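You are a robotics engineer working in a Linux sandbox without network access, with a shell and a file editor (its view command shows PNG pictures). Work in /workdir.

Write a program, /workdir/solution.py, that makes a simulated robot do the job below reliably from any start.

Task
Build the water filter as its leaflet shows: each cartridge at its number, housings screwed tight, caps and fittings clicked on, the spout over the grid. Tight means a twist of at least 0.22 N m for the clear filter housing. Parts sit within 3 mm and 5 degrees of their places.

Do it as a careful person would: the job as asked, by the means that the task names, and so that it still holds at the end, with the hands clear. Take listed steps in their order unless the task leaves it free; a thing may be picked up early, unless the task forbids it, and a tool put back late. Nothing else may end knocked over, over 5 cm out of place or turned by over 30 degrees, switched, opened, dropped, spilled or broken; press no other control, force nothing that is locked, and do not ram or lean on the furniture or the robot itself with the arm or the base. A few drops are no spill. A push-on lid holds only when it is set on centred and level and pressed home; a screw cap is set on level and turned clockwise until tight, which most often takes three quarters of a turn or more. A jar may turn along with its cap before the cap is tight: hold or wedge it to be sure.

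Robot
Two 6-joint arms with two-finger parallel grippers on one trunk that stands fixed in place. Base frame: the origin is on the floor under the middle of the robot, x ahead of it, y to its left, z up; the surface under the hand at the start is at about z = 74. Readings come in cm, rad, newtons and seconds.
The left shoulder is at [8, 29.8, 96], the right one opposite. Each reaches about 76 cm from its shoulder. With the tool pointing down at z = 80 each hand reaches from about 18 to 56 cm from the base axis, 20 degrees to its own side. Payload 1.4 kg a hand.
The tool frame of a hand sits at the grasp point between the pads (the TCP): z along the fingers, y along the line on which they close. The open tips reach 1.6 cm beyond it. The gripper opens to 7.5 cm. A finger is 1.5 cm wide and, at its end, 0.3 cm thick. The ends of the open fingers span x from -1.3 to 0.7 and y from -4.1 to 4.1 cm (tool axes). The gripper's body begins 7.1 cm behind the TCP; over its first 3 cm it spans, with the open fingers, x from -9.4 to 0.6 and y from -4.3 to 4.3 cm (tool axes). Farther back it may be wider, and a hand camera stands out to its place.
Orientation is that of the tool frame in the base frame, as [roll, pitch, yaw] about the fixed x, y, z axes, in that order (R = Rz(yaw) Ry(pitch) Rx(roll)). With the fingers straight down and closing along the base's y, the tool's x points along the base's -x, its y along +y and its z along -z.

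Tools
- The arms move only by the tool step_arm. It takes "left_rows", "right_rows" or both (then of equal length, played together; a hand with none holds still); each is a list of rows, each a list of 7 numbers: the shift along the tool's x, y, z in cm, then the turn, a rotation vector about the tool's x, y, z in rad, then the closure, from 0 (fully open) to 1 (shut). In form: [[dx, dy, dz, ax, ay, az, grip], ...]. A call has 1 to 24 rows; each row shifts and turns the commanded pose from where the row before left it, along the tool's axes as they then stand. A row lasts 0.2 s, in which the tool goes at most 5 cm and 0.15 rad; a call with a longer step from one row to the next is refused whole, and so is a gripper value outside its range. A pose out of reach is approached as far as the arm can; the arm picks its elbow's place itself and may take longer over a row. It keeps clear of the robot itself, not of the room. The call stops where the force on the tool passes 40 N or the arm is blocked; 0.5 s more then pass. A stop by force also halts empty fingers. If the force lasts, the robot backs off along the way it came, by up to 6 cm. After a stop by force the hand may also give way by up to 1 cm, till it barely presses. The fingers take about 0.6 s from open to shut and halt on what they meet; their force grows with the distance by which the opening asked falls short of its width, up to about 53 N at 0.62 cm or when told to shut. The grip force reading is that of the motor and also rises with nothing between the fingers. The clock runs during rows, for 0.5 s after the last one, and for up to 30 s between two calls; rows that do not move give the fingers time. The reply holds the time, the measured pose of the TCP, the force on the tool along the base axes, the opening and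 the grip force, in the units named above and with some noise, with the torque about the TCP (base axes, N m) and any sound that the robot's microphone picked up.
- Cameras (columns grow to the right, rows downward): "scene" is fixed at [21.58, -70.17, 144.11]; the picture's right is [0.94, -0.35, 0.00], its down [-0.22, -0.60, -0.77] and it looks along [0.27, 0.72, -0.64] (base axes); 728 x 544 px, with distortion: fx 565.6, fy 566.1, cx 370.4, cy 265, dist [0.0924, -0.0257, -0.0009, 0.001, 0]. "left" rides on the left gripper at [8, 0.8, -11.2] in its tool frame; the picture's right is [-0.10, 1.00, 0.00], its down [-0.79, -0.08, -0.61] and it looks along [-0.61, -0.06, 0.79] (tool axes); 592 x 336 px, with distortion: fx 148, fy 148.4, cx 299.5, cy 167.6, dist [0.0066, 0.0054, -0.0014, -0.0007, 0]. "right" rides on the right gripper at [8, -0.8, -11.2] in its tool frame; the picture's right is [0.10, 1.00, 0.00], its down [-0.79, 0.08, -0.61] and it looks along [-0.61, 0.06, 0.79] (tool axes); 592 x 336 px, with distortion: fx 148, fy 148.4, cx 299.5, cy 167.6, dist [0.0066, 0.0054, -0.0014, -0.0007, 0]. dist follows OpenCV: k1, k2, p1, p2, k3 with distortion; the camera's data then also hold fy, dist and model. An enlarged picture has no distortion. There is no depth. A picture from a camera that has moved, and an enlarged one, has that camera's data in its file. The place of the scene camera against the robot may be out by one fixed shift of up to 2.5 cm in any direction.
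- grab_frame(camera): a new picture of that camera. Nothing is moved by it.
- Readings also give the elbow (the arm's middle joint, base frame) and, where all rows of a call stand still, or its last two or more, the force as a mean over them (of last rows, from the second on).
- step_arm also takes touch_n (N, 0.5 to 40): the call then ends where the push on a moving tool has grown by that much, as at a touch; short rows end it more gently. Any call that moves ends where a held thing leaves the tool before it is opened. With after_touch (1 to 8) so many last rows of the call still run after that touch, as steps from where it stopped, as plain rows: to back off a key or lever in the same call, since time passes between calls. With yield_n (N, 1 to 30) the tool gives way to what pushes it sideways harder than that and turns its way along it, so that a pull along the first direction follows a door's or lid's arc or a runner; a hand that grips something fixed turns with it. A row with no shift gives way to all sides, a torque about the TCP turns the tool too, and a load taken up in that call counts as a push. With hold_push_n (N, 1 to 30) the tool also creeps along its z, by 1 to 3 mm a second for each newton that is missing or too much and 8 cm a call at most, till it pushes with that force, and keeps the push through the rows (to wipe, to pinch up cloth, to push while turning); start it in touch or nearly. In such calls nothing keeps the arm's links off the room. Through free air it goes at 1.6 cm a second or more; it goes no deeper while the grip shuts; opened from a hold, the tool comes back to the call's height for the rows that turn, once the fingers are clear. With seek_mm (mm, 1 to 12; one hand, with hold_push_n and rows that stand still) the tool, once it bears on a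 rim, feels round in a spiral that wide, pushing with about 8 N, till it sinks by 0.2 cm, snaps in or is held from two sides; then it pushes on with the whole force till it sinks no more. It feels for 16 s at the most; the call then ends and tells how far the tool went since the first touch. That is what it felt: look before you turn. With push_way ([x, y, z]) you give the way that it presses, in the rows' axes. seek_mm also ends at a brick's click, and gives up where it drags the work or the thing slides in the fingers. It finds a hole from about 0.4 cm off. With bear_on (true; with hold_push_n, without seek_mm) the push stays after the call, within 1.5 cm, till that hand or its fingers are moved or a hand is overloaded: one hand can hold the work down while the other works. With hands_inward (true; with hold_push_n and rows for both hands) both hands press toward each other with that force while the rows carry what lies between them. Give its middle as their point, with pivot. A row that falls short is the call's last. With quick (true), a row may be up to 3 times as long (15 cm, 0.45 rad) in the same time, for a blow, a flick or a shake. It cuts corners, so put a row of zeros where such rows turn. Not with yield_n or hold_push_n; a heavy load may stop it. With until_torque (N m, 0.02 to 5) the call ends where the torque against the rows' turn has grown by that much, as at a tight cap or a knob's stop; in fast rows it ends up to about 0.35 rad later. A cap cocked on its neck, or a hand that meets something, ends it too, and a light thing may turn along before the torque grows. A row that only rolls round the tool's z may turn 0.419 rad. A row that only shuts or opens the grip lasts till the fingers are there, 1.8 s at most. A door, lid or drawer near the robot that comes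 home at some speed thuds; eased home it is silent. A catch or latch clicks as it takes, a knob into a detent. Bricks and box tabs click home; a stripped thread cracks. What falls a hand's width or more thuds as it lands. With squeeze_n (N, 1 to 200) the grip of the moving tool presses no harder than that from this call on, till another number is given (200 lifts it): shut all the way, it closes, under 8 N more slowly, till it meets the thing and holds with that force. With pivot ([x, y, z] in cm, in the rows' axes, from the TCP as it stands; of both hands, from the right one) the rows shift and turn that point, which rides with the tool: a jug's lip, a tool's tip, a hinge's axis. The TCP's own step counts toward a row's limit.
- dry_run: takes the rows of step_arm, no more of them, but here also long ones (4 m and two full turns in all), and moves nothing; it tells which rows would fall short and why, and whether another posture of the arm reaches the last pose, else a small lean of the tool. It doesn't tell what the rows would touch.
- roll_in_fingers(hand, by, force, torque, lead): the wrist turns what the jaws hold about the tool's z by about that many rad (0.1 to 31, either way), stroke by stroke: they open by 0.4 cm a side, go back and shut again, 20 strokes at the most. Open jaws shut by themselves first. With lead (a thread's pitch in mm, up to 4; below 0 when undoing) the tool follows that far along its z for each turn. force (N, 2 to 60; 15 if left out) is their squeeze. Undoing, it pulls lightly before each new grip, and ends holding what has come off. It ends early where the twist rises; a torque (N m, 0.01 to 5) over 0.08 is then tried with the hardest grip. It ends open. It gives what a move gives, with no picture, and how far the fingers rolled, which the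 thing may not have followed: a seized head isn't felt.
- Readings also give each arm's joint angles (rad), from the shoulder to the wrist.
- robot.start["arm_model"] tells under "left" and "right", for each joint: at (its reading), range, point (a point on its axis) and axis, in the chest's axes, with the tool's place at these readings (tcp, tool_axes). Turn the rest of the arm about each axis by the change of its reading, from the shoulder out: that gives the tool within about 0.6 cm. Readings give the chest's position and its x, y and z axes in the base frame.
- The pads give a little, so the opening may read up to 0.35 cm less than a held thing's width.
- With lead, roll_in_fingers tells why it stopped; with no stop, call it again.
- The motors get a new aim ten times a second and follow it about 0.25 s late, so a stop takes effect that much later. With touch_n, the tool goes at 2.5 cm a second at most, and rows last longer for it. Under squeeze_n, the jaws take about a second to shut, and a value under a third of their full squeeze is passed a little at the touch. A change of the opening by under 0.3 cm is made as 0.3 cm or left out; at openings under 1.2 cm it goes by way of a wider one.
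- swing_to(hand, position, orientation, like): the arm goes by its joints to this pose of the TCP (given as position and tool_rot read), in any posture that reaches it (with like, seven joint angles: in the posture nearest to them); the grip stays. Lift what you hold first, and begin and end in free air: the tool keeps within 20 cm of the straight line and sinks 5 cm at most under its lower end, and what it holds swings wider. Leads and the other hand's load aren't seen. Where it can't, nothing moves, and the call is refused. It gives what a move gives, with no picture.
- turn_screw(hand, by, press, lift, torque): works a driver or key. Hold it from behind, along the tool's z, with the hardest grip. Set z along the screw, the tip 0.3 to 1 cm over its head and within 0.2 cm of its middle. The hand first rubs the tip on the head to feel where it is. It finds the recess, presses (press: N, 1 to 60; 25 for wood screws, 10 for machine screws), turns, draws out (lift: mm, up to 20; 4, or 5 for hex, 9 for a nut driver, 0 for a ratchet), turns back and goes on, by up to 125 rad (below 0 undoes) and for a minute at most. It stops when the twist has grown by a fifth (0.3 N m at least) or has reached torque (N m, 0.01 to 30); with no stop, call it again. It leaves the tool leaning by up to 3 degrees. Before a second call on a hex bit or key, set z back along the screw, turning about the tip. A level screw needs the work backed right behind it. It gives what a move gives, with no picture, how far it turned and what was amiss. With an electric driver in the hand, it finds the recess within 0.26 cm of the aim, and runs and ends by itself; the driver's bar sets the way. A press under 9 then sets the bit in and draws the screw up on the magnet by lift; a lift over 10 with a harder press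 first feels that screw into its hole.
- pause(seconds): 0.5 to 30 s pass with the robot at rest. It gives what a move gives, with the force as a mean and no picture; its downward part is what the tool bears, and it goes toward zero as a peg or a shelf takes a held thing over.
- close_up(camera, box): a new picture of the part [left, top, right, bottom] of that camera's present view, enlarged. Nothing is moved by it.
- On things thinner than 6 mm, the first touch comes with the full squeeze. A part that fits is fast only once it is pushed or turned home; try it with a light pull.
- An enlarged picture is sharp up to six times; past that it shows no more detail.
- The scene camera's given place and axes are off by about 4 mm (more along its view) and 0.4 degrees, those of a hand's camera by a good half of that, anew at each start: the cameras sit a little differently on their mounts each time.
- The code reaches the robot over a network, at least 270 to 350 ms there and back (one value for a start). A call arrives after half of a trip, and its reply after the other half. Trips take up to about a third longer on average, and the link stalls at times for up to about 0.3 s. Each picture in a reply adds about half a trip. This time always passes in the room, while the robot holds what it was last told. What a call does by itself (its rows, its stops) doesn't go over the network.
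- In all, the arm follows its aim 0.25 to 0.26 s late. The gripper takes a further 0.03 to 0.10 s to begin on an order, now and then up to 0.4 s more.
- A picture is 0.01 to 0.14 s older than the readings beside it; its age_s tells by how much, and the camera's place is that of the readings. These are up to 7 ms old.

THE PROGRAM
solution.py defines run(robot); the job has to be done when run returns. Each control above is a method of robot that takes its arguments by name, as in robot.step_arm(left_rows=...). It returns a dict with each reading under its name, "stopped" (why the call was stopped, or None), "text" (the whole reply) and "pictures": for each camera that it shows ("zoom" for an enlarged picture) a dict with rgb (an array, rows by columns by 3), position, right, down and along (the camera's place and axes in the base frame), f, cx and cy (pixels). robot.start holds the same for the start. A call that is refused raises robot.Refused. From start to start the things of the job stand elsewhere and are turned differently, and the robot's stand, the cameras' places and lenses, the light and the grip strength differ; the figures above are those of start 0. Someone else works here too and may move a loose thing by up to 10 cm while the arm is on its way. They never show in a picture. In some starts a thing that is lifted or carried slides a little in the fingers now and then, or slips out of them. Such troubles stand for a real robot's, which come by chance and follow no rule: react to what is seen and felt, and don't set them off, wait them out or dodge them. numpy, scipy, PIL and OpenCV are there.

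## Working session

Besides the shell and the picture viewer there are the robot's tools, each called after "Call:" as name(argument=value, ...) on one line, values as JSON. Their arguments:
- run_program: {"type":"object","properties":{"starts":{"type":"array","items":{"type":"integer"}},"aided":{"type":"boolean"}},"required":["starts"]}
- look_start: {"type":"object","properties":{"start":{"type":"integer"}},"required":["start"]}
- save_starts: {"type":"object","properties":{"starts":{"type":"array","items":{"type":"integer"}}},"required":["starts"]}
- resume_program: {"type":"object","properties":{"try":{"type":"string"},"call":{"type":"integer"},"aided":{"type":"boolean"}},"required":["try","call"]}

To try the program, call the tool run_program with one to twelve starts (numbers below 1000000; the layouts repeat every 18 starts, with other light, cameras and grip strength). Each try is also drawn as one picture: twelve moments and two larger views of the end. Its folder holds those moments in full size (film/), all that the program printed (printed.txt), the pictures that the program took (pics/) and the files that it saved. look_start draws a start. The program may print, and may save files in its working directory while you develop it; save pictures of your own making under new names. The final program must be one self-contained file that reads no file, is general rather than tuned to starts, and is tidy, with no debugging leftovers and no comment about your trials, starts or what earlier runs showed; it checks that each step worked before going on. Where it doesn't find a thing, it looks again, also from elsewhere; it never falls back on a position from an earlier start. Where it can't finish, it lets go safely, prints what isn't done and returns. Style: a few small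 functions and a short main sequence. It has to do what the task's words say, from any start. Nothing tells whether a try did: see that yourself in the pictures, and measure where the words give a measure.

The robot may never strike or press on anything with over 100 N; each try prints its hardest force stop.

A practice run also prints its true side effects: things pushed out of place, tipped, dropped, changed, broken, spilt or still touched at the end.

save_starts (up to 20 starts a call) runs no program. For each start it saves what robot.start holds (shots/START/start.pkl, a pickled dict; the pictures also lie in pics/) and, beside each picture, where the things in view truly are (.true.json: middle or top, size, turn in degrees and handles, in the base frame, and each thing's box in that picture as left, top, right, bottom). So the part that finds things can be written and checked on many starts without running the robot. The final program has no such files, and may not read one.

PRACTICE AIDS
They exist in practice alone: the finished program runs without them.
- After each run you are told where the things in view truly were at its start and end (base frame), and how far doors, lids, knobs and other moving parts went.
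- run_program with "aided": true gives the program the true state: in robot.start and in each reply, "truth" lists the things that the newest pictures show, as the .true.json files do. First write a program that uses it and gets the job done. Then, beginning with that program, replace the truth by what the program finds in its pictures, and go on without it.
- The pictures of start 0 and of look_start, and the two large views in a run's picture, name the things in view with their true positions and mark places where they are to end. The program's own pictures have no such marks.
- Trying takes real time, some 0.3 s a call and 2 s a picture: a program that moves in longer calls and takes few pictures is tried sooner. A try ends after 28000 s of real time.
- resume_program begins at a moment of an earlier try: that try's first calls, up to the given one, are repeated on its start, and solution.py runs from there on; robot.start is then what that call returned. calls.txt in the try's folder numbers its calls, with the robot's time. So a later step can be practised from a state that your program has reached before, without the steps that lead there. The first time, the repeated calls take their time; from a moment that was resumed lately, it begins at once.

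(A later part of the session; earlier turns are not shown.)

```bash
cd /workdir/src; cat f_finding.py g_calibration.py h_planning.py; cat ../dev/harness.py
```

```text
# ---------------------------------------------------------------- finding things

CONVINCING = .23  # the merit of a fit that needs no second search


def resting(kind, frame, shift, turn):
    """The twists by which a thing that rests on something may be off this pose."""
    upright = inv(frame) @ pose(apply(frame, [kind.middle])[0])
    return doubt(upright, (shift, shift, .1 + 4 * kind.wobble), (kind.wobble, kind.wobble, turn))


def guesses(kind, colourings, base, low, high):
    """Poses in which the kind's colour, as all views see it, fills its shape and fades round it."""
    cell = max(.25, (np.prod(high - low) / 3e5) ** (1 / 3))
    grid = np.stack(np.meshgrid(*(np.arange(a, b, cell) for a, b in zip(low, high)), indexing='ij'), -1)
    total = sum(sample(colouring, view.pixels(np.eye(4), grid.reshape(len(grid), -1, 3)))
                for view, colouring in colourings.items())
    volume = (total[..., 0] / (total[..., 1] + .5)).reshape(grid.shape[:3])

    def score(frames):
        inside, around = (ndimage.map_coordinates(volume, (apply(frames, points) - low).T / cell, order=1)
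                          for points in kind.probes)
        return inside.mean(0) - 2 * (around ** 2.5).mean(0)

    stride = max(1, int(kind.radius / 6 / cell))
    heat = ndimage.uniform_filter(volume.max(2), int(1.5 * kind.radius / cell))[::stride, ::stride]
    places = grid[::stride, ::stride, 0].reshape(-1, 3)[np.argsort(-heat, None)[:1200]]
    places[:, 2] = TABLE + BASE_HEIGHT * (abs(apply(inv(base), places)[:, :2]) < (8.6, 13)).all(1)
    found = []
    for rest in kind.rests:
        turns = [0] if len(kind.twins) > 2 and abs(rest[2, 2]) > .9 else circle(24)
        frames = (pose(places)[:, None] @ spin('z', turns) @ rest).reshape(-1, 4, 4)
        frames = distinct(kind, frames[np.argsort(-score(frames))[:300]], kind.radius / 3, 14)
        found += zip(*climb(score, frames, np.array([resting(kind, f, cell * stride, .1) for f in frames]), 4, 30))
    return distinct(kind, [frame for frame, _ in sorted(found, key=lambda pair: -pair[1])], .5, 30)


def distinct(kind, frames, gap, count):
    """The first of these poses that are at least gap apart."""
    frames, chosen = np.array(frames), []
    while len(frames) and len(chosen) < count:
        chosen.append(frames[0])
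        frames = frames[kind.apart(frames[0], frames) > gap]
    return np.array(chosen)


def overlap(kind, frame, colourings):
    """How much more of its colour there is within the thing's silhouette at this pose than round it, up to 1."""
    body, within, around = Body(kind, frame), np.array([0., 5.]), np.array([0., 5.])
    points = apply(frame, np.random.default_rng(0).uniform(kind.low - 1.2, kind.high + 1.2, (500, 3)))
    for view in best_views(kind, frame, colourings):
        eye = view.camera[:3, 3]
        inside, near = (body.hides(2 * points - eye, eye, margin) for margin in (0, 1))
        values = sample(colourings[view], view.pixels(np.eye(4), points[None]))[0]
        within += inside @ values + (0, .1 * inside.sum())
        around += (near & ~inside) @ values
    within, around = within[0] / within[1], around[0] / around[1]
    return max(within - around, 0) / (within + .25)


def best_views(kind, frame, views):
    return sorted(views, key=lambda view: -view.extent(kind, frame))[:4]


def find(kind, views, known, middle, reach):
    """The best fit of a thing of this kind within reach of a point of the table, apart from the known bodies.

    The first of those is the base.
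    """
    height = min(apply(kind.rests, kind.points)[..., 2].max() + BASE_HEIGHT, 13)
    colourings = {view: view.colouring(kind, known) for view in views}

    def fitted(frame):
        chosen = [view.among(known) for view in best_views(kind, frame, views)]
        spread = resting(kind, frame, .3 + kind.radius / 25, .1)
        each = [locate(some, kind, frame, spread) for some in ([chosen] if len(views) > 2 else zip(chosen))]
        fit = max(each, key=lambda fit: fit.found * fit.support)
        fit.support, fit.overlap = np.mean([fit.support for fit in each]), overlap(kind, fit.frame, colourings)
        free = gaps(apply(fit.frame, kind.skin)[:, None], 0, known, TABLE - 1) > 0
        fit.merit = fit.support * fit.overlap * free.mean()
        return fit

    fits = []
    while len(fits) < 10 and not any(fit.merit > CONVINCING for fit in fits):
        frames = guesses(kind, colourings, known[0].frame, np.r_[middle - reach, TABLE - 1],
                         np.r_[middle + reach, TABLE + height + 1.5])
        frames = sorted(frames, key=lambda frame: -overlap(kind, frame, colourings))
        upright = [frame for frame in frames if frame[2, 2] > .9]
        fits += map(fitted, distinct(kind, frames[:4] + upright[:1] + frames[4:], .8, 5))
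        best = max(fits, key=lambda fit: fit.merit).frame
        pivot = pose(Body(kind, best).middle)
        fits.append(fitted(pivot @ spin('z', PI) @ inv(pivot) @ best))
    return max(fits, key=lambda fit: fit.merit)


def find_all(kinds, views, base, ghosts):
    """A pose for each of these things; doubtful ones are looked for again once the others are known."""
    bodies, merits = {}, {}
    for index, kind in [*enumerate(kinds)] * 2:
        if merits.get(index, 0) < CONVINCING:
            bodies.pop(index, None)
            known = [base, *bodies.values(), *(ghost for ghost in ghosts if ghost.shape is kind)]
            fit = find(kind, views, known, base.frame[:2, 3] + (1, 3), np.array((27, 47)))
            bodies[index], merits[index] = Body(kind, fit.frame), fit.merit
            say('  stock', kind.name, bodies[index].middle.round(), 'up', fit.frame[2, 2], fit.support, fit.overlap)  # dev
    return [bodies[index].frame for index in range(len(kinds))]
# ---------------------------------------------------------------- calibration

def find_base(camera, box, base, reach, blockers=()):
    """The pose in which a roughly calibrated camera sees the base, within reach of where it is thought; or None."""
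    view = camera.picture(box)
    tint = view.tints
    white = (norm(tint[..., :2] - (.16, .1), axis=2) < .08) & (tint[..., 2] > -.1)
    white = cv2.GaussianBlur(white.astype(np.float32), (0, 0), 3)
    inner = np.array([(x, y, 0) for x in np.linspace(-7.5, 7.5, 6) for y in np.linspace(-12, 12, 8)])
    outer = np.array([(x, y, 0) for x in np.linspace(-12, 12, 7) for y in np.linspace(-16, 16, 9)
                      if abs(x) > 11 or abs(y) > 15])

    def score(frames):
        return sample(white, view.pixels(frames, inner)).mean(1) - sample(white, view.pixels(frames, outer)).mean(1)

    shifts = pose([(x, y, 0) for x in range(-reach, reach + 1, 2) for y in range(-reach, reach + 1, 2)])
    frames = (base.frame @ shifts[:, None] @ spin('z', np.linspace(-.6, .6, 7))).reshape(-1, 4, 4)
    frames, _ = climb(score, frames[np.argsort(-score(frames))[:40:5]], doubt(np.eye(4), (1, 1, 0), (0, 0, .1)))
    for frame in (frames[0], base.frame, *frames[1:4]):
        spread = np.hstack([doubt(inv(frame) @ camera.camera, 1, 4.5 / camera.lens['f']), doubt(np.eye(4), 1, .04)])
        close = camera.zoom(apply(frame, base.shape.points), 3, blockers)
        fit = locate([close], base.shape, frame, spread)
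        fit = locate([close], base.shape, fit.frame, spread / 3)
        trace('find base', fit, [close], base.shape, frame)  # dev
        if fit.support > .5 and fit.found > 200:
            return fit.frame
    return None


def sight_base(arm, base, shift, turn):
    """What one picture of the base tells about the arm: its angles, the base from the camera, and a weight."""
    view = arm.zoom(apply(base, BASE.points), 1 + 2 * shift)
    wrist = inv(base) @ arm.tool @ pose((-4, 0, -15))
    spread = doubt(wrist, shift, turn)
    fit = locate([view], BASE, base, spread)
    fit = fit if fit.support > .6 else locate([view], BASE, fit.frame, spread / 2)
    if fit.support < .55 or fit.found < 200:
        return None
    play = doubt(wrist, .08, .004)
    return arm, arm.bent, inv(arm.camera) @ fit.frame, inv(np.linalg.cholesky(9 * inv(fit.certainty) + play @ play.T))


def adjust(arms, mounts, sights, base):
    """Sets the joint offsets, shoulder shift and camera mount that bring all sights to one base; gives that."""
    likely = np.r_[9, 9, 1, np.tile([.02, .02, .02, .05, .04, .04, .4, .3, .3, .05, .05, .1, .004, .004, .004], 2)]

    def misses(values):
        frame = pose((*values[:2], 0)) @ base @ spin('z', values[2])
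        out = [values / likely]
        for arm, own in zip(arms, values[3:].reshape(2, -1)):
            arm.offsets, arm.shift, arm.mount = own[:6], own[6:9], mounts[arm] @ exp(own[9:])
            mine = [sight[1:] for sight in sights if sight[0] is arm]
            if mine:
                angles, seen, weights = map(np.array, zip(*mine))
                error = log(inv(frame) @ arm.place(angles + arm.offsets) @ arm.mount @ seen)
                out.append((weights @ error[..., None]).ravel())
        return np.concatenate(out)

    values = least_squares(misses, np.zeros(len(likely)), x_scale=likely, loss='soft_l1', f_scale=3).x
    misses(values)
    return pose((*values[:2], 0)) @ base @ spin('z', values[2])


def calibrate(arms):
    """Finds the base, and calibrates both arms by looking at it from several postures; gives the base's pose."""
    base, sights, mounts = None, [], {arm: arm.mount for arm in arms}
    for arm in arms:
        arm.grip(FULL_OPENING)
        arm.follow([arm.solve(arm.over(arm.joints[0] * arm.side, 26, 103, .15))])
    for arm in arms:
        arm.follow([arm.solve(arm.parked)])
    for arm in arms:
        for x, y in [(46, 3) if base is None else base[:2, 3], (38, 10), (38, -8), (56, -8), (56, 10)]:
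            arm.follow([arm.solve(arm.overlook(x, y))])
            mount = arm.find_fingers()
            arm.mount = mounts[arm] = mounts[arm] if mount is None else mount
            seen = find_base(arm, [130, 0, 470, 193], Body(BASE, pose((48, 0, TABLE + BASE_HEIGHT))), 22)
            if seen is not None:
                break
        else:
            raise Setback('the base is not found')
        sights.append(sight_base(arm, seen, .2, .01))
        base = adjust(arms, mounts, [s for s in sights if s], level(seen, TABLE + BASE_HEIGHT) if base is None else base)
        for joints in calibration_postures(arm, base):
            arm.follow([joints])
            sights.append(sight_base(arm, base, .5, .025))
            base = adjust(arms, mounts, [s for s in sights if s], base)
        arm.follow([arm.solve(arm.parked)])
    say('sights', [s is not None for s in sights].count(True), base[:2, 3], log(base)[5])  # dev
    return base


def calibration_postures(arm, base):
    """Varied postures above all parts, in which the base lies in the free part of the picture."""
    count = 4000
    tools = np.array([arm.over(*values) for values in RANDOM.uniform((-1.1, 26, 96, 0, 0), (0, 52, 102, .8, 0), (400, 5))])
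    tools = (tools[:, None] @ exp(RANDOM.uniform(-1, 1, (400, count // 400, 6)) * (0, 0, 0, .5, 0, 1.4))).reshape(-1, 4, 4)
    joints = arm.solve(tools)
    at = View(arm.lens, np.eye(4)).pixels(inv(tools @ arm.mount) @ base, [(0, 0, 0)])[:, 0]
    behind = apply(inv(base), tools[:, :3, 3])[:, 0] > 0
    joints = joints[(arm.room(joints) > .1) & (abs(at - (300, 95)) < (70, 30)).all(1) & ~behind]
    chosen = [arm.joints]
    while len(chosen) < 6 and len(joints):
        chosen.append(joints[norm(joints[:, None] - chosen, axis=2).min(1).argmax()])
    return sorted(chosen[1:], key=lambda angles: angles[5])
# ---------------------------------------------------------------- keeping clear

def gripper_balls():
    """Balls that fill the gripper: centre, radius with a margin, and the side of the finger that each rides on."""
    balls = [(x, y, -8.6, 1.5, 0) for x in (-7.9, -5.6, -3.2, -.9) for y in (-3.1, -1, 1, 3.1)]
    balls += [(-4.4, 0, -12, 3.2, 0), (-4.4, 0, -15.5, 4, 0), (-4.4, 0, -19.5, 4.5, 0),
              (1.5, 0, -13, 1.4, 0), (5, 0, -13, 1.4, 0), (8.6, .5, -12, 2, 0), (8.6, -.5, -12, 2, 0)]
    for z in (1.4, .7, -.1, -1, -2, -3.1, -4.3, -5.6):
        back, thick = (np.interp(-z, -FINGER_SECTIONS[:, 0], FINGER_SECTIONS[:, i]) for i in (1, 2))
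        balls += [(x, side * thick / 2, z, thick / 2, side) for side in (-1, 1)
                  for x in np.linspace(back + thick / 2, .63 - thick / 2, 3 if z > -.5 else 5)]
    balls = np.array(balls)
    return balls[:, :3], balls[:, 3] + .03 * norm(balls[:, :3] - (0, 0, 1.4), axis=1), balls[:, 4]


BALLS, BALL_RADII, BALL_SIDES = gripper_balls()
SLACK = 1.3  # by how much the fingers open wider than the thing between them


def gaps(points, radii, bodies, floor=TABLE):
    """For each set of balls, its distance from the table and the bodies, up to 3 cm."""
    flat, radii = points.reshape(-1, 3), np.broadcast_to(radii, points.shape[:-1]).ravel()
    gap = np.minimum(flat[:, 2] - floor - radii, 3)
    for body in bodies:
        corners = apply(body.frame, body.shape.skin)
        near = np.flatnonzero(flat[:, 2] - radii < corners[:, 2].max() + 3.5)
        near = near[norm(flat[near] - body.middle, axis=1) - radii[near] < body.shape.radius + 3]
        gap[near] = np.minimum(gap[near], body.shape.distance(apply(inv(body.frame), flat[near])) - radii[near])
    return gap.reshape(points.shape[:-1]).min(-1)


def clearance(tools, openings, bodies, floor=TABLE):
    """The gripper's distance from the table and the bodies at these poses."""
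    balls = BALLS + np.multiply.outer(np.multiply.outer(openings, BALL_SIDES / 2), (0, 1, 0))
    return gaps(apply(tools, balls), BALL_RADII, bodies, floor)


def freedom(arm, tools, openings, bodies):
    """The clearance, counting the trunk too, which the arm keeps off by its own readings."""
    read = forward(arm.side, arm.solve(tools) - arm.offsets)
    return np.minimum(clearance(tools, openings, bodies), clearance(read, openings, [TRUNK], -np.inf))


def backed(tools, distance=4):
    """The poses from which the open fingers come to these: up and back."""
    return pose(distance * unit(UP - tools[..., :3, 2])) @ tools


def travel(arm, tool, bodies, speed=1.):
    """Moves to a pose, as high over the bodies as the hand and its load need."""
    ends, paths = np.array([arm.tool, tool]), []
    for height in ends[:, 2, 3].max() + np.array([0, 3, 6, 10, 14, 19, 25]):
        tops = raised(ends, height - ends[:, 2, 3])
        tops = np.clip(arm.solve(tops), LOW + arm.offsets + .04, HIGH + arm.offsets - .04)
        corners = [arm.joints, *tops, arm.solve(tool)]
        path = np.vstack([np.linspace(a, b, 13)[1:] for a, b in zip(corners, corners[1:])])
        tools = arm.place(path)
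        gap = freedom(arm, tools, arm.opening, bodies)
        if arm.part:
            gap = np.minimum(gap, gaps(apply(tools @ arm.load, arm.part.shape.skin), .3, bodies))
        away = [norm(tools[:, :3, 3] - end[:3, 3], axis=1) for end in ends]
        needed = np.minimum(np.minimum(gap[0] + .15 * away[0], gap[-1] + .15 * away[1]) - .3, 2.5)
        paths.append((min((gap - needed).min(), 0), -height, ndimage.uniform_filter1d(path, 3, 0, mode='nearest')))
        if paths[-1][0] == 0:
            break
    path = np.vstack([max(paths, key=lambda option: option[:2])[2][:-1], corners[-1]])
    if arm.follow(path, speed) or arm.miss(tool) > 3:
        raise Setback('the arm did not get there')


def viewpoints(arm, point, bodies, count):
    """Tool poses from which the camera has a free, close view of a point, from ways far apart."""
    ways = unit(RANDOM.normal(size=(3000, 3)) * (1, 1, .3) + 1.2 * UP)
    eyes = point + ways * RANDOM.uniform(21, 32, (len(ways), 1))
    turns = np.cross(UP, -ways)
    turns = unit(turns) * np.arccos(-ways[:, 2:])
    cameras = pose(eyes, turns) @ spin('z', RANDOM.uniform(-PI, PI, len(ways))) @ spin('x', -.45)
    tools = cameras @ inv(arm.mount)
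    good = np.flatnonzero((arm.room(arm.solve(tools)) > .1) & (ways[:, 2] > .55))
    good = good[freedom(arm, tools[good], FULL_OPENING, bodies) > 2.5]
    hidden = np.any([body.hides(eyes[good], point + 1.5 * UP, .5) for body in bodies], 0)
    chosen, last = [], arm.joints
    while len(chosen) < count and len(good):
        apart = np.min([np.ones(len(good))] + [norm(ways[good] - ways[i], axis=1) for i in chosen], 0)
        cost = .5 * norm(arm.solve(tools[good]) - last, axis=1) + 3 * hidden + norm(eyes[good] - point, axis=1) / 20
        chosen.append(good[(cost - 4 * np.minimum(apart, .7)).argmin()])
        last = arm.solve(tools[chosen[-1]])
    return tools[chosen]


# ---------------------------------------------------------------- choosing grasps

def tool_costs(arm, tools, widths, bodies, lift, among=True):
    """How awkward these tool poses are for taking or leaving a thing; infinite where they can't be used."""
    openings = np.broadcast_to(np.minimum(widths + SLACK, FULL_OPENING), tools.shape[:-2])
    stops = tools, backed(tools), raised(tools, lift)
    room = np.min([arm.room(arm.solve(stop)) for stop in stops], 0)
    gap = np.where((room > .04) & among, 3., -1.)
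    gap[gap > 0] = clearance(tools[gap > 0], openings[gap > 0], [])
    for stop in stops:
        open_yet = gap > 0
        if open_yet.any():
            gap[open_yet] = np.minimum(gap[open_yet], freedom(arm, stop[open_yet], openings[open_yet], bodies))
    costs = (3 * np.maximum(1 - gap / .7, 0) ** 2 + 3 * np.maximum(1 - room / .35, 0) ** 2
             + (1 + tools[..., 2, 2]) + abs(tools[..., 2, 1]) + abs(arm.solve(tools)[..., 5]) / 5
             + norm(tools[..., :2, 3] - (6, 30 * arm.side), axis=-1) / 30)
    return np.where(gap > 0, costs, np.inf)


@cache
class Grasps:
    """The ways to hold a kind of thing: the tool's pose in its frame, the width held and a cost."""

    def __init__(self, kind):
        tilts = np.radians(np.arange(-133, 134, 7))
        rows = [(pose(at, (0, 0, turn)) @ spin('y', PI + tilt) @ pose((0, 0, -depth)), width, cost + .3 * depth)
                for at, turn, width, cost in PINCHES[kind] for tilt in tilts for depth in (1.1, .4)[:1 + (width > .6)]]
        frames, widths, costs = map(np.array, zip(*rows))
        fits = clearance(frames, widths + 1, [Body(kind, pose())], -np.inf) > .2
        self.kind, self.frames, self.widths, self.costs = kind, frames[fits], widths[fits], costs[fits]

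    def rate(self, arms, frame, bodies, lift, among=(True, True)):
        """The costs of the grasps on the thing at this pose, by arm, turn of the thing and grasp."""
        tools = frame @ self.kind.twins[:, None] @ self.frames
        costs = np.array([tool_costs(arm, tools, self.widths, bodies, lift, only) for arm, only in zip(arms, among)])
        usable = np.isfinite(costs).any(0)
        openings = np.broadcast_to(self.widths + SLACK, usable.shape)[usable]
        snags = [clearance(backed(tools[usable], way), openings, [Body(self.kind, frame)]) < .1 for way in (2, 4)]
        costs[:, usable] += np.where(np.any(snags, 0), np.inf, 0)
        return costs


class Hold:
    """How a thing is to be held: by which arm, with the tool at which pose in its frame, and across what width."""

    def __init__(self, arm, grasps, turn, index):
        self.arm, self.grasp, self.width = arm, grasps.kind.twins[turn] @ grasps.frames[index], grasps.widths[index]


def cheapest(costs):
    if not np.isfinite(costs.min()):
        raise Setback('there is no way to hold it')
    return np.unravel_index(costs.argmin(), costs.shape)


def plan_hold(arms, part, bodies):
    """The easiest hold on a part where it is."""
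    grasps = Grasps(part.shape)
    arm, turn, index = cheapest(grasps.rate(arms, part.frame, bodies, 0) + grasps.costs)
    return Hold(arms[arm], grasps, turn, index)


def plan_stroke(arms, part, bodies):
    """A hold on an upright part, and the angle by which it can be turned clockwise."""
    grasps = Grasps(part.shape)
    costs = grasps.rate(arms, part.frame, bodies, 0) + grasps.costs
    lengths = range(2, 11)
    length, arm, turn, index = cheapest(np.array(
        [np.max([np.roll(costs, back, 1) for back in range(length + 1)], 0) + 14 / length for length in lengths]))
    return Hold(arms[arm], grasps, turn, index), lengths[length] * 2 * PI / len(part.shape.twins)


def plan_carry(arms, part, goal, lift, bodies, stations, whim):
    """The first hold of the cheapest way to take a part to its goal, and the station to leave it at, if any.

    whim: how much the costs of the grasps are shuffled.
    """
    grasps = Grasps(part.shape)
    own = grasps.costs + whim * RANDOM.random(len(grasps.costs))
    taking = grasps.rate(arms, part.frame, bodies, 3) + own
    first, last = taking.min(1), grasps.rate(arms, goal, bodies, lift).min(1)
    ends, totals = [None], (first + last)[None]
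    for among in (np.isfinite(first) | np.isfinite(last), (True, True)):
        if totals.min() < 9 + 2 * whim + 12 * (len(ends) > 1):
            break
        ends += stations()
        costs = np.array([grasps.rate(arms, frame, bodies, 3, among).min(1) for frame in ends[len(totals):]])
        rated = costs if len(totals) == 1 else np.vstack([rated, costs])
        onward = np.full(len(rated), np.inf)
        for _ in range(3):
            holding = np.minimum(last, (rated + onward[:, None, None]).min(0)) + own
            onward = 2 + (rated + holding).min((1, 2))
        totals = first + np.vstack([last[None], rated + onward[:, None, None]])
    end, arm, index = cheapest(totals)
    say('  plan', arms[arm].name, totals.min(), first[arm, index], 'station' if end else '', 'lean', *(np.degrees(np.arccos(-(f @ grasps.frames[index])[2, 2])).round() for f in (part.frame, ends[end] if end else goal)))  # dev
    return Hold(arms[arm], grasps, taking[arm, :, index].argmin(), index), ends[end]
import pickle,time,sys
np.set_printoptions(precision=3,suppress=True,linewidth=200)
class Logged:
    def __init__(s,robot,first=0): s._r=robot;s.start=pickle.load(open('/workdir/shots/0/start.pkl','rb')) if RESUME else robot.start;s.Refused=robot.Refused;s.n=first;s.log=[];s.t=robot.start.get('time_s',0)
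    def __getattr__(s,name):
        f=getattr(s._r,name)
        def call(**k):
            s.n+=1;r=f(**k);s.t=r.get('time_s',s.t)
            s.log.append((s.n,name,k,{a:b for a,b in r.items() if a not in('pictures','truth')}));s.last=r;note_call(s.n,name,k,r);s.truth=r.get('truth') or getattr(s,'__dict__').get('truth')
            return r
        return call
def note_call(n,name,k,r):
    if name=='close_up': return
    h='left' if 'left_rows' in k else 'right';rows=k.get(h+'_rows',[])
    s=[l for l in r['text'].split('\n') if not l.startswith(('left_','right_','chest','time_s','left joints','right joints'))]
    with open('calls.log','a') as f: f.write(f"{n} {r.get('time_s')} {name} {h} rows {len(rows)} {({a:b for a,b in k.items() if 'rows' not in a and a!='push_way'})} p {r.get(h+'_position')} F {r.get(h+'_ft_force')} w {r.get(h+'_gripper_width')} {r.get('stopped')} | {' '.join(s)}\n")
def _named():
    return {id(v):k for k,v in globals().items() if k.isupper() and type(v).__name__ in('Shape','Kind') and k!='_'}|{id(v):f'CARTRIDGES[{i}]' for i,v in enumerate(CARTRIDGES)}
def save(path,obj):
    names=_named()
    class P(pickle.Pickler):
        def persistent_id(s,o):
            if isinstance(o,Logged): return 'robot'
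            if isinstance(o,type) and o.__name__ in globals() and globals()[o.__name__] is o: return o.__name__
            return names.get(id(o))
    with open(path,'wb') as f: P(f).dump(obj)
def load(path,robot=None):
    class U(pickle.Unpickler):
        def persistent_load(s,k): return robot if k=='robot' else eval(k)
    with open(path,'rb') as f: return U(f).load()
T0=time.time();KEEP=False;RESUME=None;STOP=99;SHOTS=[];LOG=[]
def say(*a):
    t=' '.join(str(np.round(x,2)) if isinstance(x,(float,np.ndarray,np.floating)) else str(x) for x in a);LOG.append(t)
    with open('trace.txt','a') as f: f.write(t+'\n')
def shot(view,items,label=''):
    im=view.rgb.copy()
    for shape,frame in items:
        P,n=view.outline(shape,frame)
        for u in view.pixels(frame,P): cv2.circle(im,tuple(int(a) for a in np.round(u*16)),14,(255,0,255),-1,cv2.LINE_AA,4)
    cv2.putText(im,f'{len(SHOTS)} {label}',(4,18),0,.6,(255,255,0),2);cv2.imwrite(f'shot{len(SHOTS):03d}.jpg',im[...,::-1]);SHOTS.append(label)
def trace(tag,*a):
    if a and isinstance(a[0],Fit):
        fit,views,shape,guess=a;m=apply(guess,[shape.middle])[0];d=apply(fit.frame,[shape.middle])[0]-m
        say(f'  {tag} #{len(SHOTS)} {getattr(shape,"name","")} sup {fit.support:.2f} n {fit.found:.0f}',*([f'ov {fit.overlap:.2f}'] if hasattr(fit,'overlap') else []),'d',np.round(d*10,1),'mm tilt',np.degrees(np.arccos(np.clip(fit.frame[:3,2]@guess[:3,2],-1,1))).round(1))
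        if KEEP:
            vs=[]
            for v in views:
                w=View.__new__(View);w.__dict__={k:x for k,x in v.__dict__.items() if k not in('smooth','tints')};vs.append(w)
            save(f'fit{len(SHOTS):03d}.pkl',(tag,vs,shape,guess,fit.frame))
        for v in views: shot(v,[(shape,fit.frame)],tag)
    else: say(' ',tag,*a)
def state(arm,goal=None):
    r=arm.reply;n=arm.name;s=[l for l in r['text'].split('\n') if not l.startswith(('left_','right_','chest','time_s','left joints','right joints','right_','left_'))]
    T=arm.tool@(arm.load.frame if arm.load else np.eye(4));d=[] if goal is None else ['off',np.round((T-goal)[:3,3]*10,1),np.degrees(T[:2,2]).round(1)]
    say('   c',arm.robot.n,'t',r['time_s'],*d,'F',r[n+'_ft_force'],'Tz',r[n+'_ft_torque'][2],'w',arm.opening,r[n+'_finger_force'],'|',*s)
def truth_of(robot,part):
    T=[x for x in robot.__dict__.get('truth') or [] if all(w in x['name'] for w in part.shape.name.split())]
    if not T: return None
    x=min(T,key=lambda x:norm(x['centre']-part.middle));return x['centre'],x['tilt'],x['yaw']
def checkpoint(bench,step,attempt):
    bench.base.shape.__dict__.pop('grid',None) if bench.base.shape is not BASE else 0
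    say('   wall',round((time.time()-T0)/60,1),'cpu',round(time.process_time()/60,1))
    save(f'state{bench.arm.robot.n}.pkl',(bench,bench.arm.robot.n,STEPS.index(step)))
    if STEPS.index(step)>=STOP: raise SystemExit
def resumed(bench,left):
    if not RESUME: return False
    robot=bench.arm.robot;old,robot.n,i=load('/workdir/runs/'+RESUME,robot);bench.__dict__.update(old.__dict__);del left[:i];return True
def note_move(arm,before,goal,trail,count,options,stopped):
    with open('moves.txt','a') as f: f.write(' '.join(map(str,[arm.robot.n,arm.side,count,int('touch_n' in options),int('hold_push_n' in options),int(bool(stopped)),*np.r_[before,goal,arm.joints,trail,arm.aim-arm.angles].round(5)]))+'\n')
```

```bash
cd /workdir/runs/027_start5; grep -n "== " trace.txt | cut -c1-80; grep -n "SETBACK" trace.txt | cut -c1-120
```

```text
26:== 0 ring 0 c 73 t 146.0
49:== 1 ring 0 c 98 t 218.7
72:== 2 ring 0 c 124 t 270.7
95:== 3 white cartridge 0 c 155 t 326.5
118:== 4 black cartridge 0 c 186 t 389.2
145:== 5 orange cartridge 0 c 219 t 449.2
172:== 6 cap 0 c 254 t 513.1
199:== 7 cap 0 c 285 t 569.8
231:== 8 cap 0 c 323 t 642.5
262:== 9 housing 0 c 361 t 716.6
327:== 9 housing 1 c 486 t 1034.2
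334:== 9 housing 2 c 503 t 1071.9
359:== 10 housing 0 c 558 t 1219.6
427:== 11 housing 0 c 674 t 1514.9
444:== 11 housing 1 c 715 t 1618.2
455:== 11 housing 2 c 739 t 1681.8
466:== 11 housing 3 c 764 t 1748.4
477:== 11 housing 4 c 789 t 1816.4
488:== 11 housing 5 c 814 t 1884.6
499:== 11 housing 6 c 840 t 1954.2
591:== 12 dish 0 c 1003 t 2371.3
599:== 12 dish 1 c 1019 t 2407.4
643:== 13 grid 0 c 1077 t 2578.9
657:== 13 grid 1 c 1103 t 2658.2
666:== 13 grid 2 c 1123 t 2709.6
677:== 13 grid 3 c 1147 t 2780.6
713:== 13 grid 4 c 1191 t 2921.3
743:== 13 grid 5 c 1238 t 3026.7
783:== 13 grid 6 c 1380 t 3424.2
325:!! SETBACK it does not sit right c 481
332:!! SETBACK it did not come free c 494
442:!! SETBACK the base is not seen where it should be c 705
453:!! SETBACK the base is not seen where it should be c 729
464:!! SETBACK the base is not seen where it should be c 754
475:!! SETBACK the base is not seen where it should be c 779
486:!! SETBACK the base is not seen where it should be c 804
497:!! SETBACK the base is not seen where it should be c 830
597:!! SETBACK the fingers did not close on it c 1013
655:!! SETBACK there is no way to hold it c 1093
664:!! SETBACK there is no way to hold it c 1114
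675:!! SETBACK the base is not seen where it should be c 1137
711:!! SETBACK it does not sit right c 1185
741:!! SETBACK the base is not seen where it should be c 1228
781:!! SETBACK it is not found c 1376
821:!! SETBACK it is not found c 1517
```

```bash
cd /workdir/runs/027_start5; sed -n '262,360p' trace.txt | cut -c1-150
```

```text
== 9 housing 0 c 361 t 716.6
  inspect #199 housing sup 0.53 n 278 ov 0.58 d [-1.8 -3.3  1.4] mm tilt 0.2
  plan left 8.84 4.47  lean 6.0 84.0
  part #201 housing sup 0.56 n 283 d [ 0.4  2.8 -1.8] mm tilt 0.3
   at [ 0.05  0.95 -0.52] 
   grasp 5.66 5.6
  part #202 housing sup 0.56 n 251 d [0.3 0.3 0.7] mm tilt 0.7
  base by left #203  sup 0.76 n 129 d [ 1.3 -2.3 -1.9] mm tilt 0.3
  base by scene #204  sup 0.77 n 74 d [-2.1  0.1  0.1] mm tilt 0.1
  part #205 housing sup 0.49 n 453 d [ 3.5 -1.   2.4] mm tilt 0.7
   off 2 [ 1.29  2.08 23.87] [ 0.3 -0.2  0.9] c 376
  base by left #207  sup 0.68 n 160 d [ 1.1  1.2 -0.5] mm tilt 0.1
  base by scene #208  sup 0.79 n 122 d [-3.4 -1.   1. ] mm tilt 0.2
  part #209 housing sup 0.51 n 475 d [ 0.5 -0.2  1.1] mm tilt 1.2
   off 0 [ 0.77 -0.97 -0.28] [-0.7 -0.3  0.2] c 379
  base by left #211  sup 0.67 n 744 d [1.4 0.8 1.5] mm tilt 0.2
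  base by scene #212  sup 0.70 n 448 d [-3.8  0.7 -2.7] mm tilt 0.3
  part #213 housing sup 0.50 n 385 d [ 1.9 -0.2  0.7] mm tilt 0.2
   off 2 [ 0.84 -0.08 18.66] [-0.1  0.2  1.7] c 386
  base by left #215  sup 0.64 n 716 d [-0.4 -0.5  0.1] mm tilt 0.3
  base by scene #216  sup 0.66 n 444 d [-4.   0.2 -1.8] mm tilt 0.3
  part #217 housing sup 0.51 n 356 d [ 1.1 -0.6  1.6] mm tilt 1.1
   off 0 [1.85 2.42 1.17] [ 0.4 -0.5 -1.6] c 389
  base by left #219  sup 0.64 n 673 d [-1.3 -1.  -0.9] mm tilt 0.4
  base by scene #220  sup 0.68 n 437 d [-3.3  0.8 -0.7] mm tilt 0.3
  part #221 housing sup 0.49 n 334 d [-0.   0.9 -0.7] mm tilt 0.7
   down [-0.3   0.76  0.23] [ -0.2  -0.3 -45.8] [-3.5, 1.9, 3.9] c 395
  base by left #223  sup 0.71 n 767 d [1.  1.3 0.9] mm tilt 0.3
  base by scene #224  sup 0.67 n 430 d [-5.  -2.1 -0.3] mm tilt 0.2
  part #225 housing sup 0.52 n 396 d [-0.2  0.2  0. ] mm tilt 0.6
  stroke left 135.0 lean 28.0 10.15
  part #227 housing sup 0.55 n 257 d [-4.8 -4.   1. ] mm tilt 0.6
   at [-0.23  0.99  1.95] 
   grasp 5.7 5.76
   turned  0 [-3.4, 1.9, 6.1] c 408
  part #228 housing sup 0.55 n 247 d [-1.9 -1.3  0.2] mm tilt 0.9
   grasp 5.66 5.76
   turned  0 [-1.3, 3.8, 4.6] c 416
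  part #229 housing sup 0.55 n 249 d [-0.3 -0.8 -1.4] mm tilt 0.4
   grasp 5.66 5.76
   turned  0 [-0.1, 3.2, 5.7] c 424
  part #230 housing sup 0.55 n 248 d [-0.2  0.1 -1. ] mm tilt 0.4
   grasp 5.7 5.76
   turned  0 [0.2, 3.6, 5.8] c 432
  part #231 housing sup 0.56 n 249 d [ 0.1 -0.6 -1.5] mm tilt 0.5
   grasp 5.7 5.76
   turned  0 [-0.5, 4.2, 6.2] c 439
  part #232 housing sup 0.56 n 251 d [ 0.1 -0.7 -0.9] mm tilt 0.3
   grasp 5.7 5.76
   turned stopped in row 17 (left hand): the torque grew by the amount asked; the commande 0.09 [1.8, 1.8, 2.5] c 450
  part #233 housing sup 0.54 n 240 d [-0.4  0.3 -1. ] mm tilt 0.4
   grasp 5.74 5.76
   turned stopped in row 18 (left hand): the torque grew by the amount asked; the commande 0.35 [4.7, 0.6, 4.1] c 460
  part #234 housing sup 0.52 n 234 d [ 0.1 -0.9 -1.1] mm tilt 0.3
   grasp 5.74 5.76
   turned stopped in row 3 (left hand): the torque grew by the amount asked; the commanded 0.3 [-1.8, 2.9, 0.4] c 469
  part #235 housing sup 0.54 n 240 d [ 1.1  0.6 -1.3] mm tilt 0.5
   grasp 5.73 5.76
   turned stopped in row 5 (left hand): the torque grew by the amount asked; the commanded 0.52 [-3.8, 4.5, 0.0] c 477
  base by left #236  sup 0.68 n 379 d [-6.4 -1.1 -1.3] mm tilt 0.3
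  base by scene #237  sup 0.65 n 435 d [ 0.5 -3.   3. ] mm tilt 0.1
  part #238 housing sup 0.53 n 415 d [6.1 1.2 2.2] mm tilt 0.7
  misfit [1.95 2.55 0.65]
!! SETBACK it does not sit right c 481
  find base #240  sup 0.76 n 1203 d [-1.6 15.5 -2.5] mm tilt 0.1
== 9 housing 1 c 486 t 1034.2
  plan left 3.47 1.81  lean 28.0 28.0
  part #241 housing sup 0.59 n 266 d [ 0.8  2.6 -0.4] mm tilt 0.2
   at [1.89 0.64 0.28] 
   grasp 5.7 5.76
!! SETBACK it did not come free c 494
  find base #242  sup 0.75 n 1204 d [ 6.  16.7 -3.2] mm tilt 0.1
== 9 housing 2 c 503 t 1071.9
  inspect #243 housing sup 0.52 n 230 ov 0.14 d [ 3.6 -0.3 -2. ] mm tilt 3.5
  stock leaflet [68. -6. 88.] up 1.0 0.82 0.61
  stock ring rack [ 52. -29.  75.] up 1.0 0.69 0.73
  stock spout rack [ 40. -21.  75.] up 1.0 0.66 0.71
  stock housing [56. 38. 77.] up 0.0 0.5 0.46
  stock housing [46. 25. 79.] up 1.0 0.5 0.39
  stock housing [46. 11. 84.] up 1.0 0.55 0.31
  stock grid [ 25. -37.  75.] up 1.0 0.76 0.42
  stock dish [ 25. -25.  75.] up 1.0 0.62 0.66
  stock knob [ 44. -34.  75.] up 1.0 0.73 0.62
  stock spout [ 37. -22.  75.] up -0.16 0.55 0.6
  stock elbow [27. -0. 75.] up 0.01 0.57 0.63
  stock housing [46. 25. 79.] up 1.0 0.5 0.39
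  stock housing [46. 11. 84.] up 1.0 0.55 0.29
  inspect #245 housing sup 0.57 n 265 ov 0.36 d [-1.1 -0.8  2. ] mm tilt 0.8
  stroke left 135.0 lean 21.0 10.17
  part #247 housing sup 0.55 n 251 d [ 0.3 -0.4  0.8] mm tilt 0.6
   at [ 0.76 -0.06  1.58] 
   grasp 5.74 5.76
   turned stopped in row 6 (left hand): the torque grew by the amount asked; the commanded 0.62 [-4.9, 4.1, 1.0] c 554
  base by left #248  sup 0.63 n 372 d [-2.  -3.9 -0.5] mm tilt 0.3
  base by scene #249  sup 0.66 n 428 d [ 0.2 -2.3  2.5] mm tilt 0.1
  part #250 housing sup 0.51 n 406 d [-3.   0.2  1.8] mm tilt 0.6
  misfit [1.48 2.09 0.59]
== 10 housing 0 c 558 t 1219.6
  inspect #252 housing sup 0.45 n 230 ov 0.46 d [-3.2  0.3  2.7] mm tilt 1.2
```

```bash
cd /workdir/runs/027_start5; sed -n '499,760p' trace.txt | cut -c1-150 | grep -v "stock" | awk 'NR<25 || NR>80'
```

```text
== 11 housing 6 c 840 t 1954.2
  inspect #346 housing sup 0.58 n 303 ov 0.59 d [ 0.6 -2.5  0.7] mm tilt 0.9
  plan left 4.59 2.12  lean 28.0 63.0
  part #348 housing sup 0.56 n 266 d [-0.6  3.8 -0.4] mm tilt 0.6
   at [ 0.25 -0.16 -0.44] 
   grasp 5.65 5.6
  part #349 housing sup 0.61 n 273 d [ 0.1 -0.8 -0.2] mm tilt 0.6
  base by left #350  sup 0.54 n 108 d [3.9 5.2 1.2] mm tilt 0.1
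  base by scene #351  sup 0.52 n 486 d [-2.9 -3.1 -0.5] mm tilt 0.0
  part #352 housing sup 0.52 n 416 d [ 2.5 -0.8  0.8] mm tilt 1.2
   off 2 [-7.22 -7.56 19.03] [-1.2  0.4 -2.6] c 856
  base by left #354  sup 0.53 n 146 d [-0.   0.5 -1.4] mm tilt 0.1
  base by scene #355  sup 0.52 n 483 d [-3.1 -4.3  1.8] mm tilt 0.1
  part #356 housing sup 0.53 n 421 d [ 0.3 -0.5  0.2] mm tilt 0.2
   off 0 [1.98 0.63 3.08] [-0.1 -0.2  1.5] c 859
  base by left #358  sup 0.56 n 338 d [-2.1 -1.9  0.9] mm tilt 0.3
  base by scene #359  sup 0.62 n 479 d [-0.1  1.5 -3.1] mm tilt 0.2
  part #360 housing sup 0.53 n 364 d [ 2.2 -1.3  0.2] mm tilt 0.2
   off 2 [ 2.59 -0.9  19.08] [ 0.2 -0.2 -2. ] c 864
  base by left #362  sup 0.53 n 511 d [-0.9 -2.8 -0.5] mm tilt 0.2
  base by scene #363  sup 0.68 n 374 d [ 1.   4.1 -2.5] mm tilt 0.3
  part #364 housing sup 0.45 n 287 d [ 0.1  0.8 -0.5] mm tilt 0.8
   off 0 [-1.83  3.99 -0.78] [0.8 0.8 0.1] c 867
  base by left #366  sup 0.54 n 504 d [ 0.1  0.1 -0.7] mm tilt 0.3
   grasp 5.76 5.76
   turned stopped in row 13 (right hand): the torque grew by the amount asked; the command 0.12 [1.9, 3.1, 5.5] c 979
  part #412 housing sup 0.62 n 273 d [ 0.4  0.6 -1.2] mm tilt 0.6
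   grasp 5.7 5.76
   turned  0 [-4.9, 0.3, 5.3] c 989
  part #413 housing sup 0.62 n 274 d [-0.   0.5 -1.3] mm tilt 0.5
   grasp 5.68 5.76
   turned stopped in row 6 (right hand): the torque grew by the amount asked; the commande 0.72 [-5.0, 0.3, 0.8] c 999
  base by right #414  sup 0.68 n 662 d [ 1.9  1.  -1.4] mm tilt 0.2
  base by scene #415  sup 0.54 n 475 d [-1.2 -0.3  0.2] mm tilt 0.1
  part #416 housing sup 0.52 n 438 d [-3.5 -2.4  1.6] mm tilt 0.8
  misfit [2.13 2.03 0.79]
== 12 dish 0 c 1003 t 2371.3
  inspect #418 dish sup 0.69 n 237 ov 0.63 d [-2.4  1.1 -1.4] mm tilt 1.4
  plan right 11.02 1.78 station lean 6.0 7.0
  part #420 dish sup 0.75 n 257 d [ 1.2 -0.2  1. ] mm tilt 1.8
   at [-0.8  -0.22  0.43] 
   grasp 0.0 5.55
!! SETBACK the fingers did not close on it c 1013
  find base #421  sup 0.65 n 1577 d [2.7 6.9 4.6] mm tilt 0.3
== 12 dish 1 c 1019 t 2407.4
  inspect #422 dish sup 0.75 n 213 ov 0.64 d [16.8 86.1 -0.8] mm tilt 1.0
  inspect #424 dish sup 0.63 n 224 ov 0.58 d [-2.5 -3.1 -1.6] mm tilt 1.8
  plan left 10.85 8.06  lean 28.0 28.0
  part #426 dish sup 0.61 n 206 d [ 1.  -2.8  3.2] mm tilt 2.1
   at [-0.88 -1.48 -0.96] 
   grasp 0.22 0.22
  part #427 dish sup 0.69 n 188 d [-0.4  0.5  0.7] mm tilt 1.1
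  base by left #428  sup 0.62 n 214 d [ 2.4  4.4 -0.6] mm tilt 0.3
  base by scene #429  sup 0.53 n 481 d [-2.1 -3.1  3.6] mm tilt 0.2
  part #430 dish sup 0.59 n 247 d [ 1.  -1.8 -0. ] mm tilt 0.5
   off 2 [-4.85 -3.57 22.28] [0.5 0.1 1.2] c 1044
  base by left #432  sup 0.67 n 156 d [2.1 0.5 0. ] mm tilt 0.1
  base by scene #433  sup 0.53 n 489 d [-4. -3.  3.] mm tilt 0.3
  part #434 dish sup 0.63 n 253 d [-0.7 -0.  -0.4] mm tilt 0.2
   off 0 [-2.09 -1.12 -0.42] [-0.3  0.2 -0.3] c 1048
  base by left #436  sup 0.67 n 164 d [-0.5  0.4 -0.4] mm tilt 0.2
  base by scene #437  sup 0.51 n 474 d [-3.4 -3.5  3.6] mm tilt 0.3
  part #438 dish sup 0.62 n 240 d [ 0.8  0.7 -0.5] mm tilt 0.2
   down [4.82 1.29 6.74] [ 0.1 -1.  -0.3] [-1.3, -0.1, 2.7] c 1053
  base by left #440  sup 0.72 n 166 d [-1.5 -0.9 -0.7] mm tilt 0.4
  base by scene #441  sup 0.51 n 493 d [-1.7 -3.4  5.1] mm tilt 0.3
  part #442 dish sup 0.69 n 229 d [0.3 0.3 1. ] mm tilt 1.7
   down [6.17 2.34 6.47] [ 1.6 -3.1 -1.1] [1.8, -3.3, 6.9] c 1056
  base by left #444  sup 0.62 n 240 d [ 0.6 -0.3  1. ] mm tilt 0.2
  base by scene #445  sup 0.53 n 531 d [-2.4 -2.7  4. ] mm tilt 0.2
  part #446 dish sup 0.62 n 261 d [ 1.9  0.1 -2.3] mm tilt 2.1
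   off 2 [ 3.94 -2.15 18.23] [-2.2 -0.5 -0.2] c 1062
  base by left #448  sup 0.68 n 163 d [-0.  -0.6 -0.4] mm tilt 0.1
  base by scene #449  sup 0.53 n 500 d [-1.9 -1.   3.3] mm tilt 0.3
  part #450 dish sup 0.60 n 239 d [ 1.3  0.7 -0.9] mm tilt 0.5
   off 0 [ 0.19  1.18 -0.19] [-0.3  0.4  0.3] c 1065
  base by left #452  sup 0.59 n 120 d [1.4 0.9 0.3] mm tilt 0.3
  base by scene #453  sup 0.54 n 484 d [-2.9 -1.2  2.2] mm tilt 0.2
  part #454 dish sup 0.62 n 210 d [ 1.  -0.   0.1] mm tilt 0.8
   down [-1.49  1.36  4.87] [-0.3 -0.4 -0.5] [-2.6, 2.1, 0.2] c 1070
  base by left #456  sup 0.65 n 169 d [-1.2 -0.8 -1.3] mm tilt 0.4
  base by scene #457  sup 0.53 n 474 d [-1.5 -0.9  4. ] mm tilt 0.3
  part #458 dish sup 0.61 n 178 d [-0.4 -0.4 -0.1] mm tilt 0.8
   down [0.45 1.21 1.2 ] [-0.6 -1.1 -1.1] [-0.9, 1.6, 10.1] c 1073
  base by left #460  sup 0.62 n 141 d [ 0.2 -0.8  1.7] mm tilt 0.2
  base by scene #461  sup 0.52 n 555 d [-1.8 -1.   3.2] mm tilt 0.3
  part #462 dish sup 0.60 n 236 d [-1.  -0.9  1.5] mm tilt 0.6
  misfit [0.61 1.78 0.62]
== 13 grid 0 c 1077 t 2578.9
  inspect #464 grid sup 0.71 n 503 ov 0.53 d [-0.8  1.7  0. ] mm tilt 0.3
  plan right 5.09 1.44  lean 0.0 0.0
  part #466 grid sup 0.73 n 470 d [ 1.8 -1.1  0.9] mm tilt 0.6
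   at [1.66 1.23 0.34] 
   grasp 4.61 4.7
  part #467 grid sup 0.66 n 395 d [-0.9  0.9  1.2] mm tilt 0.2
  base by right #468  sup 0.49 n 298 d [-1.7  3.  -4.6] mm tilt 0.1
  base by scene #469  sup 0.44 n 572 d [ 3.8  6.5 -2.9] mm tilt 0.2
  base by scene #470  sup 0.47 n 609 d [-0.4 -4.8  8.6] mm tilt 0.3
  part #471 grid sup 0.45 n 511 d [-1.5  1.4  0.9] mm tilt 1.4
   off 2 [-1.51  4.45 21.25] [1.9 0.1 1.1] c 1093
!! SETBACK there is no way to hold it c 1093
  find base #473  sup 0.64 n 1645 d [ 0.6  2.1 10. ] mm tilt 0.3
== 13 grid 1 c 1103 t 2658.2
  inspect #474 grid sup 0.72 n 504 ov 0.61 d [-2.  -1.9 -1.2] mm tilt 0.9
  plan right 4.8 1.22  lean 1.0 0.0
  part #476 grid sup 0.73 n 469 d [ 2.  -0.9  0.1] mm tilt 1.0
   at [ 0.77 -0.68  1.33] 
   grasp 4.61 4.7
  part #477 grid sup 0.67 n 399 d [-0.4  0.1  1.1] mm tilt 0.3
!! SETBACK there is no way to hold it c 1114
  find base #478  sup 0.64 n 1650 d [2.9 4.9 5. ] mm tilt 0.3
== 13 grid 2 c 1123 t 2709.6
  inspect #479 grid sup 0.69 n 480 ov 0.61 d [-2.3  0.3 -0.2] mm tilt 0.7
  plan right 4.82 1.25  lean 1.0 0.0
  part #481 grid sup 0.73 n 468 d [ 1.7 -0.2 -1. ] mm tilt 1.0
   at [-0.95  1.73  0.87] 
   grasp 4.62 4.7
  part #482 grid sup 0.65 n 385 d [-0.5  1.2  1.2] mm tilt 0.4
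  base by right #483  sup 0.44 n 275 d [ 5.2  9.  -2.6] mm tilt 0.1
  base by right #484  sup 0.43 n 277 d [ 6.5 10.4 -6.2] mm tilt 0.1
!! SETBACK the base is not seen where it should be c 1137
  find base #485  sup 0.65 n 1656 d [2.3 6.7 4.7] mm tilt 0.3
== 13 grid 3 c 1147 t 2780.6
  inspect #486 grid sup 0.72 n 469 ov 0.47 d [-1.9 -0.1 -0. ] mm tilt 0.7
  plan right 5.0 1.42  lean 1.0 0.0
  part #488 grid sup 0.73 n 466 d [ 1.3 -0.1 -0.8] mm tilt 1.2
   at [ 0.19 -0.19 -0.14] 
   grasp 4.61 4.7
  part #489 grid sup 0.66 n 398 d [-0.4 -0.3  0.9] mm tilt 0.4
  base by right #490  sup 0.49 n 319 d [ 4.7  9.4 -3.3] mm tilt 0.1
  base by scene #491  sup 0.44 n 551 d [-0.8  0.1 -1.1] mm tilt 0.2
  base by scene #492  sup 0.44 n 559 d [ 0.2  3.4 -5.2] mm tilt 0.3
  base by left #493  sup 0.53 n 462 d [-2.6 -5.9 -5.9] mm tilt 0.2
  part #494 grid sup 0.55 n 423 d [ 2.   4.3 -4.1] mm tilt 2.3
   off 2 [-3.64 -6.56 16.64] [ 1.8 -1.2  0.2] c 1164
  base by right #496  sup 0.44 n 219 d [-0.6  0.2  2.1] mm tilt 0.1
  base by right #497  sup 0.47 n 256 d [ 0.7  2.1 -2.2] mm tilt 0.2
  base by scene #498  sup 0.47 n 581 d [-0.8  0.7 -1.2] mm tilt 0.1
  part #499 grid sup 0.53 n 611 d [ 0.  -0.4 -1.1] mm tilt 2.4
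   off 0 [-1.11 -4.42  0.62] [-2.3  1.1  0.3] c 1169
  base by right #501  sup 0.48 n 261 d [-0.6 -1.   0.2] mm tilt 0.1
  base by scene #502  sup 0.48 n 586 d [-4.1 -8.7  8. ] mm tilt 0.2
  part #503 grid sup 0.48 n 533 d [ 0.2 -0.7  0.8] mm tilt 1.2
   off 0 [-1.43 -0.48  1.35] [-1.4  1.1  0.5] c 1172
  base by right #505  sup 0.47 n 211 d [-1.1 -2.4  3.1] mm tilt 0.1
  base by scene #506  sup 0.51 n 602 d [-2.7 -5.4  4. ] mm tilt 0.2
  part #507 grid sup 0.63 n 626 d [-1.2 -2.8  5.3] mm tilt 1.5
   down [-1.49 -2.48  4.25] [-0.1  0.  -0.7] [2.0, 3.6, 7.6] c 1178
  base by right #509  sup 0.52 n 241 d [-2.1 -0.2 -1.3] mm tilt 0.0
  base by scene #510  sup 0.50 n 579 d [-0.4 -5.3  5.3] mm tilt 0.2
  part #511 grid sup 0.53 n 517 d [ 0.2  3.1 -4.3] mm tilt 3.3
   down [-0.86  3.25  0.89] [2.7 1.9 0.3] [-3.0, -4.1, 5.7] c 1181
  base by right #513  sup 0.56 n 340 d [-0.9 -1.8  5.3] mm tilt 0.0
  base by scene #514  sup 0.53 n 668 d [-0.2 -5.1  1.5] mm tilt 0.3
  part #515 grid sup 0.64 n 759 d [ 0.1 -1.9  1.8] mm tilt 2.2
  misfit [1.48 2.66 2.18]
!! SETBACK it does not sit right c 1185
  find base #517  sup 0.65 n 1557 d [2.2 4.8 4.8] mm tilt 0.4
== 13 grid 4 c 1191 t 2921.3
  plan left 6.33 2.99  lean 2.0 0.0
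  part #518 grid sup 0.73 n 449 d [ 0.6 -5.1 -1. ] mm tilt 1.2
   at [-0.48  0.25  1.25] 
   grasp 4.62 4.7
  part #519 grid sup 0.65 n 388 d [-0.5  0.4  1. ] mm tilt 0.1
  base by left #520  sup 0.50 n 309 d [ 2.1  5.6 -3.5] mm tilt 0.1
  base by scene #521  sup 0.51 n 542 d [ 0.  -0.7  5.2] mm tilt 0.3
  part #522 grid sup 0.58 n 457 d [-1.4  0.9 -0.6] mm tilt 0.8
   off 2 [-2.66 -4.91 24.83] [ 0.4 -0.1  0.7] c 1205
  base by left #524  sup 0.47 n 253 d [ 2.7 -0.9  1.9] mm tilt 0.2
  base by scene #525  sup 0.51 n 479 d [-2.3  0.4  3. ] mm tilt 0.2
  part #526 grid sup 0.54 n 423 d [ 1.  -2.3 -3.3] mm tilt 3.3
   off 0 [-1.65 -1.58 -4.67] [-3.  -0.5 -0.3] c 1209
  base by left #528  sup 0.46 n 241 d [-1.5 -1.2 -2.1] mm tilt 0.2
  base by scene #529  sup 0.50 n 493 d [-1.1  0.1  6.6] mm tilt 0.3
  part #530 grid sup 0.52 n 382 d [ 0.  -0.2 -1. ] mm tilt 0.8
   off 0 [ 3.45 -1.38  1.52] [-0.9  0.3 -0.7] c 1214
  base by left #532  sup 0.47 n 242 d [-0.7  3.2  1.8] mm tilt 0.1
  base by scene #533  sup 0.49 n 459 d [ 0.5 -2.1  3.7] mm tilt 0.4
  part #534 grid sup 0.58 n 398 d [-1.4  3.8  5.5] mm tilt 3.3
   off 0 [-1.04  0.44  4.79] [3.4 0.6 0.6] c 1218
  base by left #536  sup 0.45 n 242 d [ 1.7 -0.6 -2. ] mm tilt 0.1
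  base by scene #537  sup 0.48 n 460 d [ 0.5  4.  -0. ] mm tilt 0.2
  part #538 grid sup 0.54 n 407 d [-0.1 -0.8 -0.9] mm tilt 1.8
   off 0 [-1.66 -0.9   0.22] [-0.7  1.6 -1.7] c 1221
  base by left #540  sup 0.43 n 212 d [-0.8 -0.5  1.1] mm tilt 0.1
  base by left #541  sup 0.43 n 212 d [-0.8 -0.5  1.1] mm tilt 0.1
!! SETBACK the base is not seen where it should be c 1228
  find base #542  sup 0.64 n 1554 d [ 0.2 -0.9 10. ] mm tilt 0.4
== 13 grid 5 c 1238 t 3026.7
  inspect #543 grid sup 0.03 n 34 ov 0.00 d [-71.9 -34.3 -34.7] mm tilt 1.5
  inspect #545 grid sup 0.22 n 171 ov 0.20 d [18.6 -7.8 -7.1] mm tilt 1.1
```

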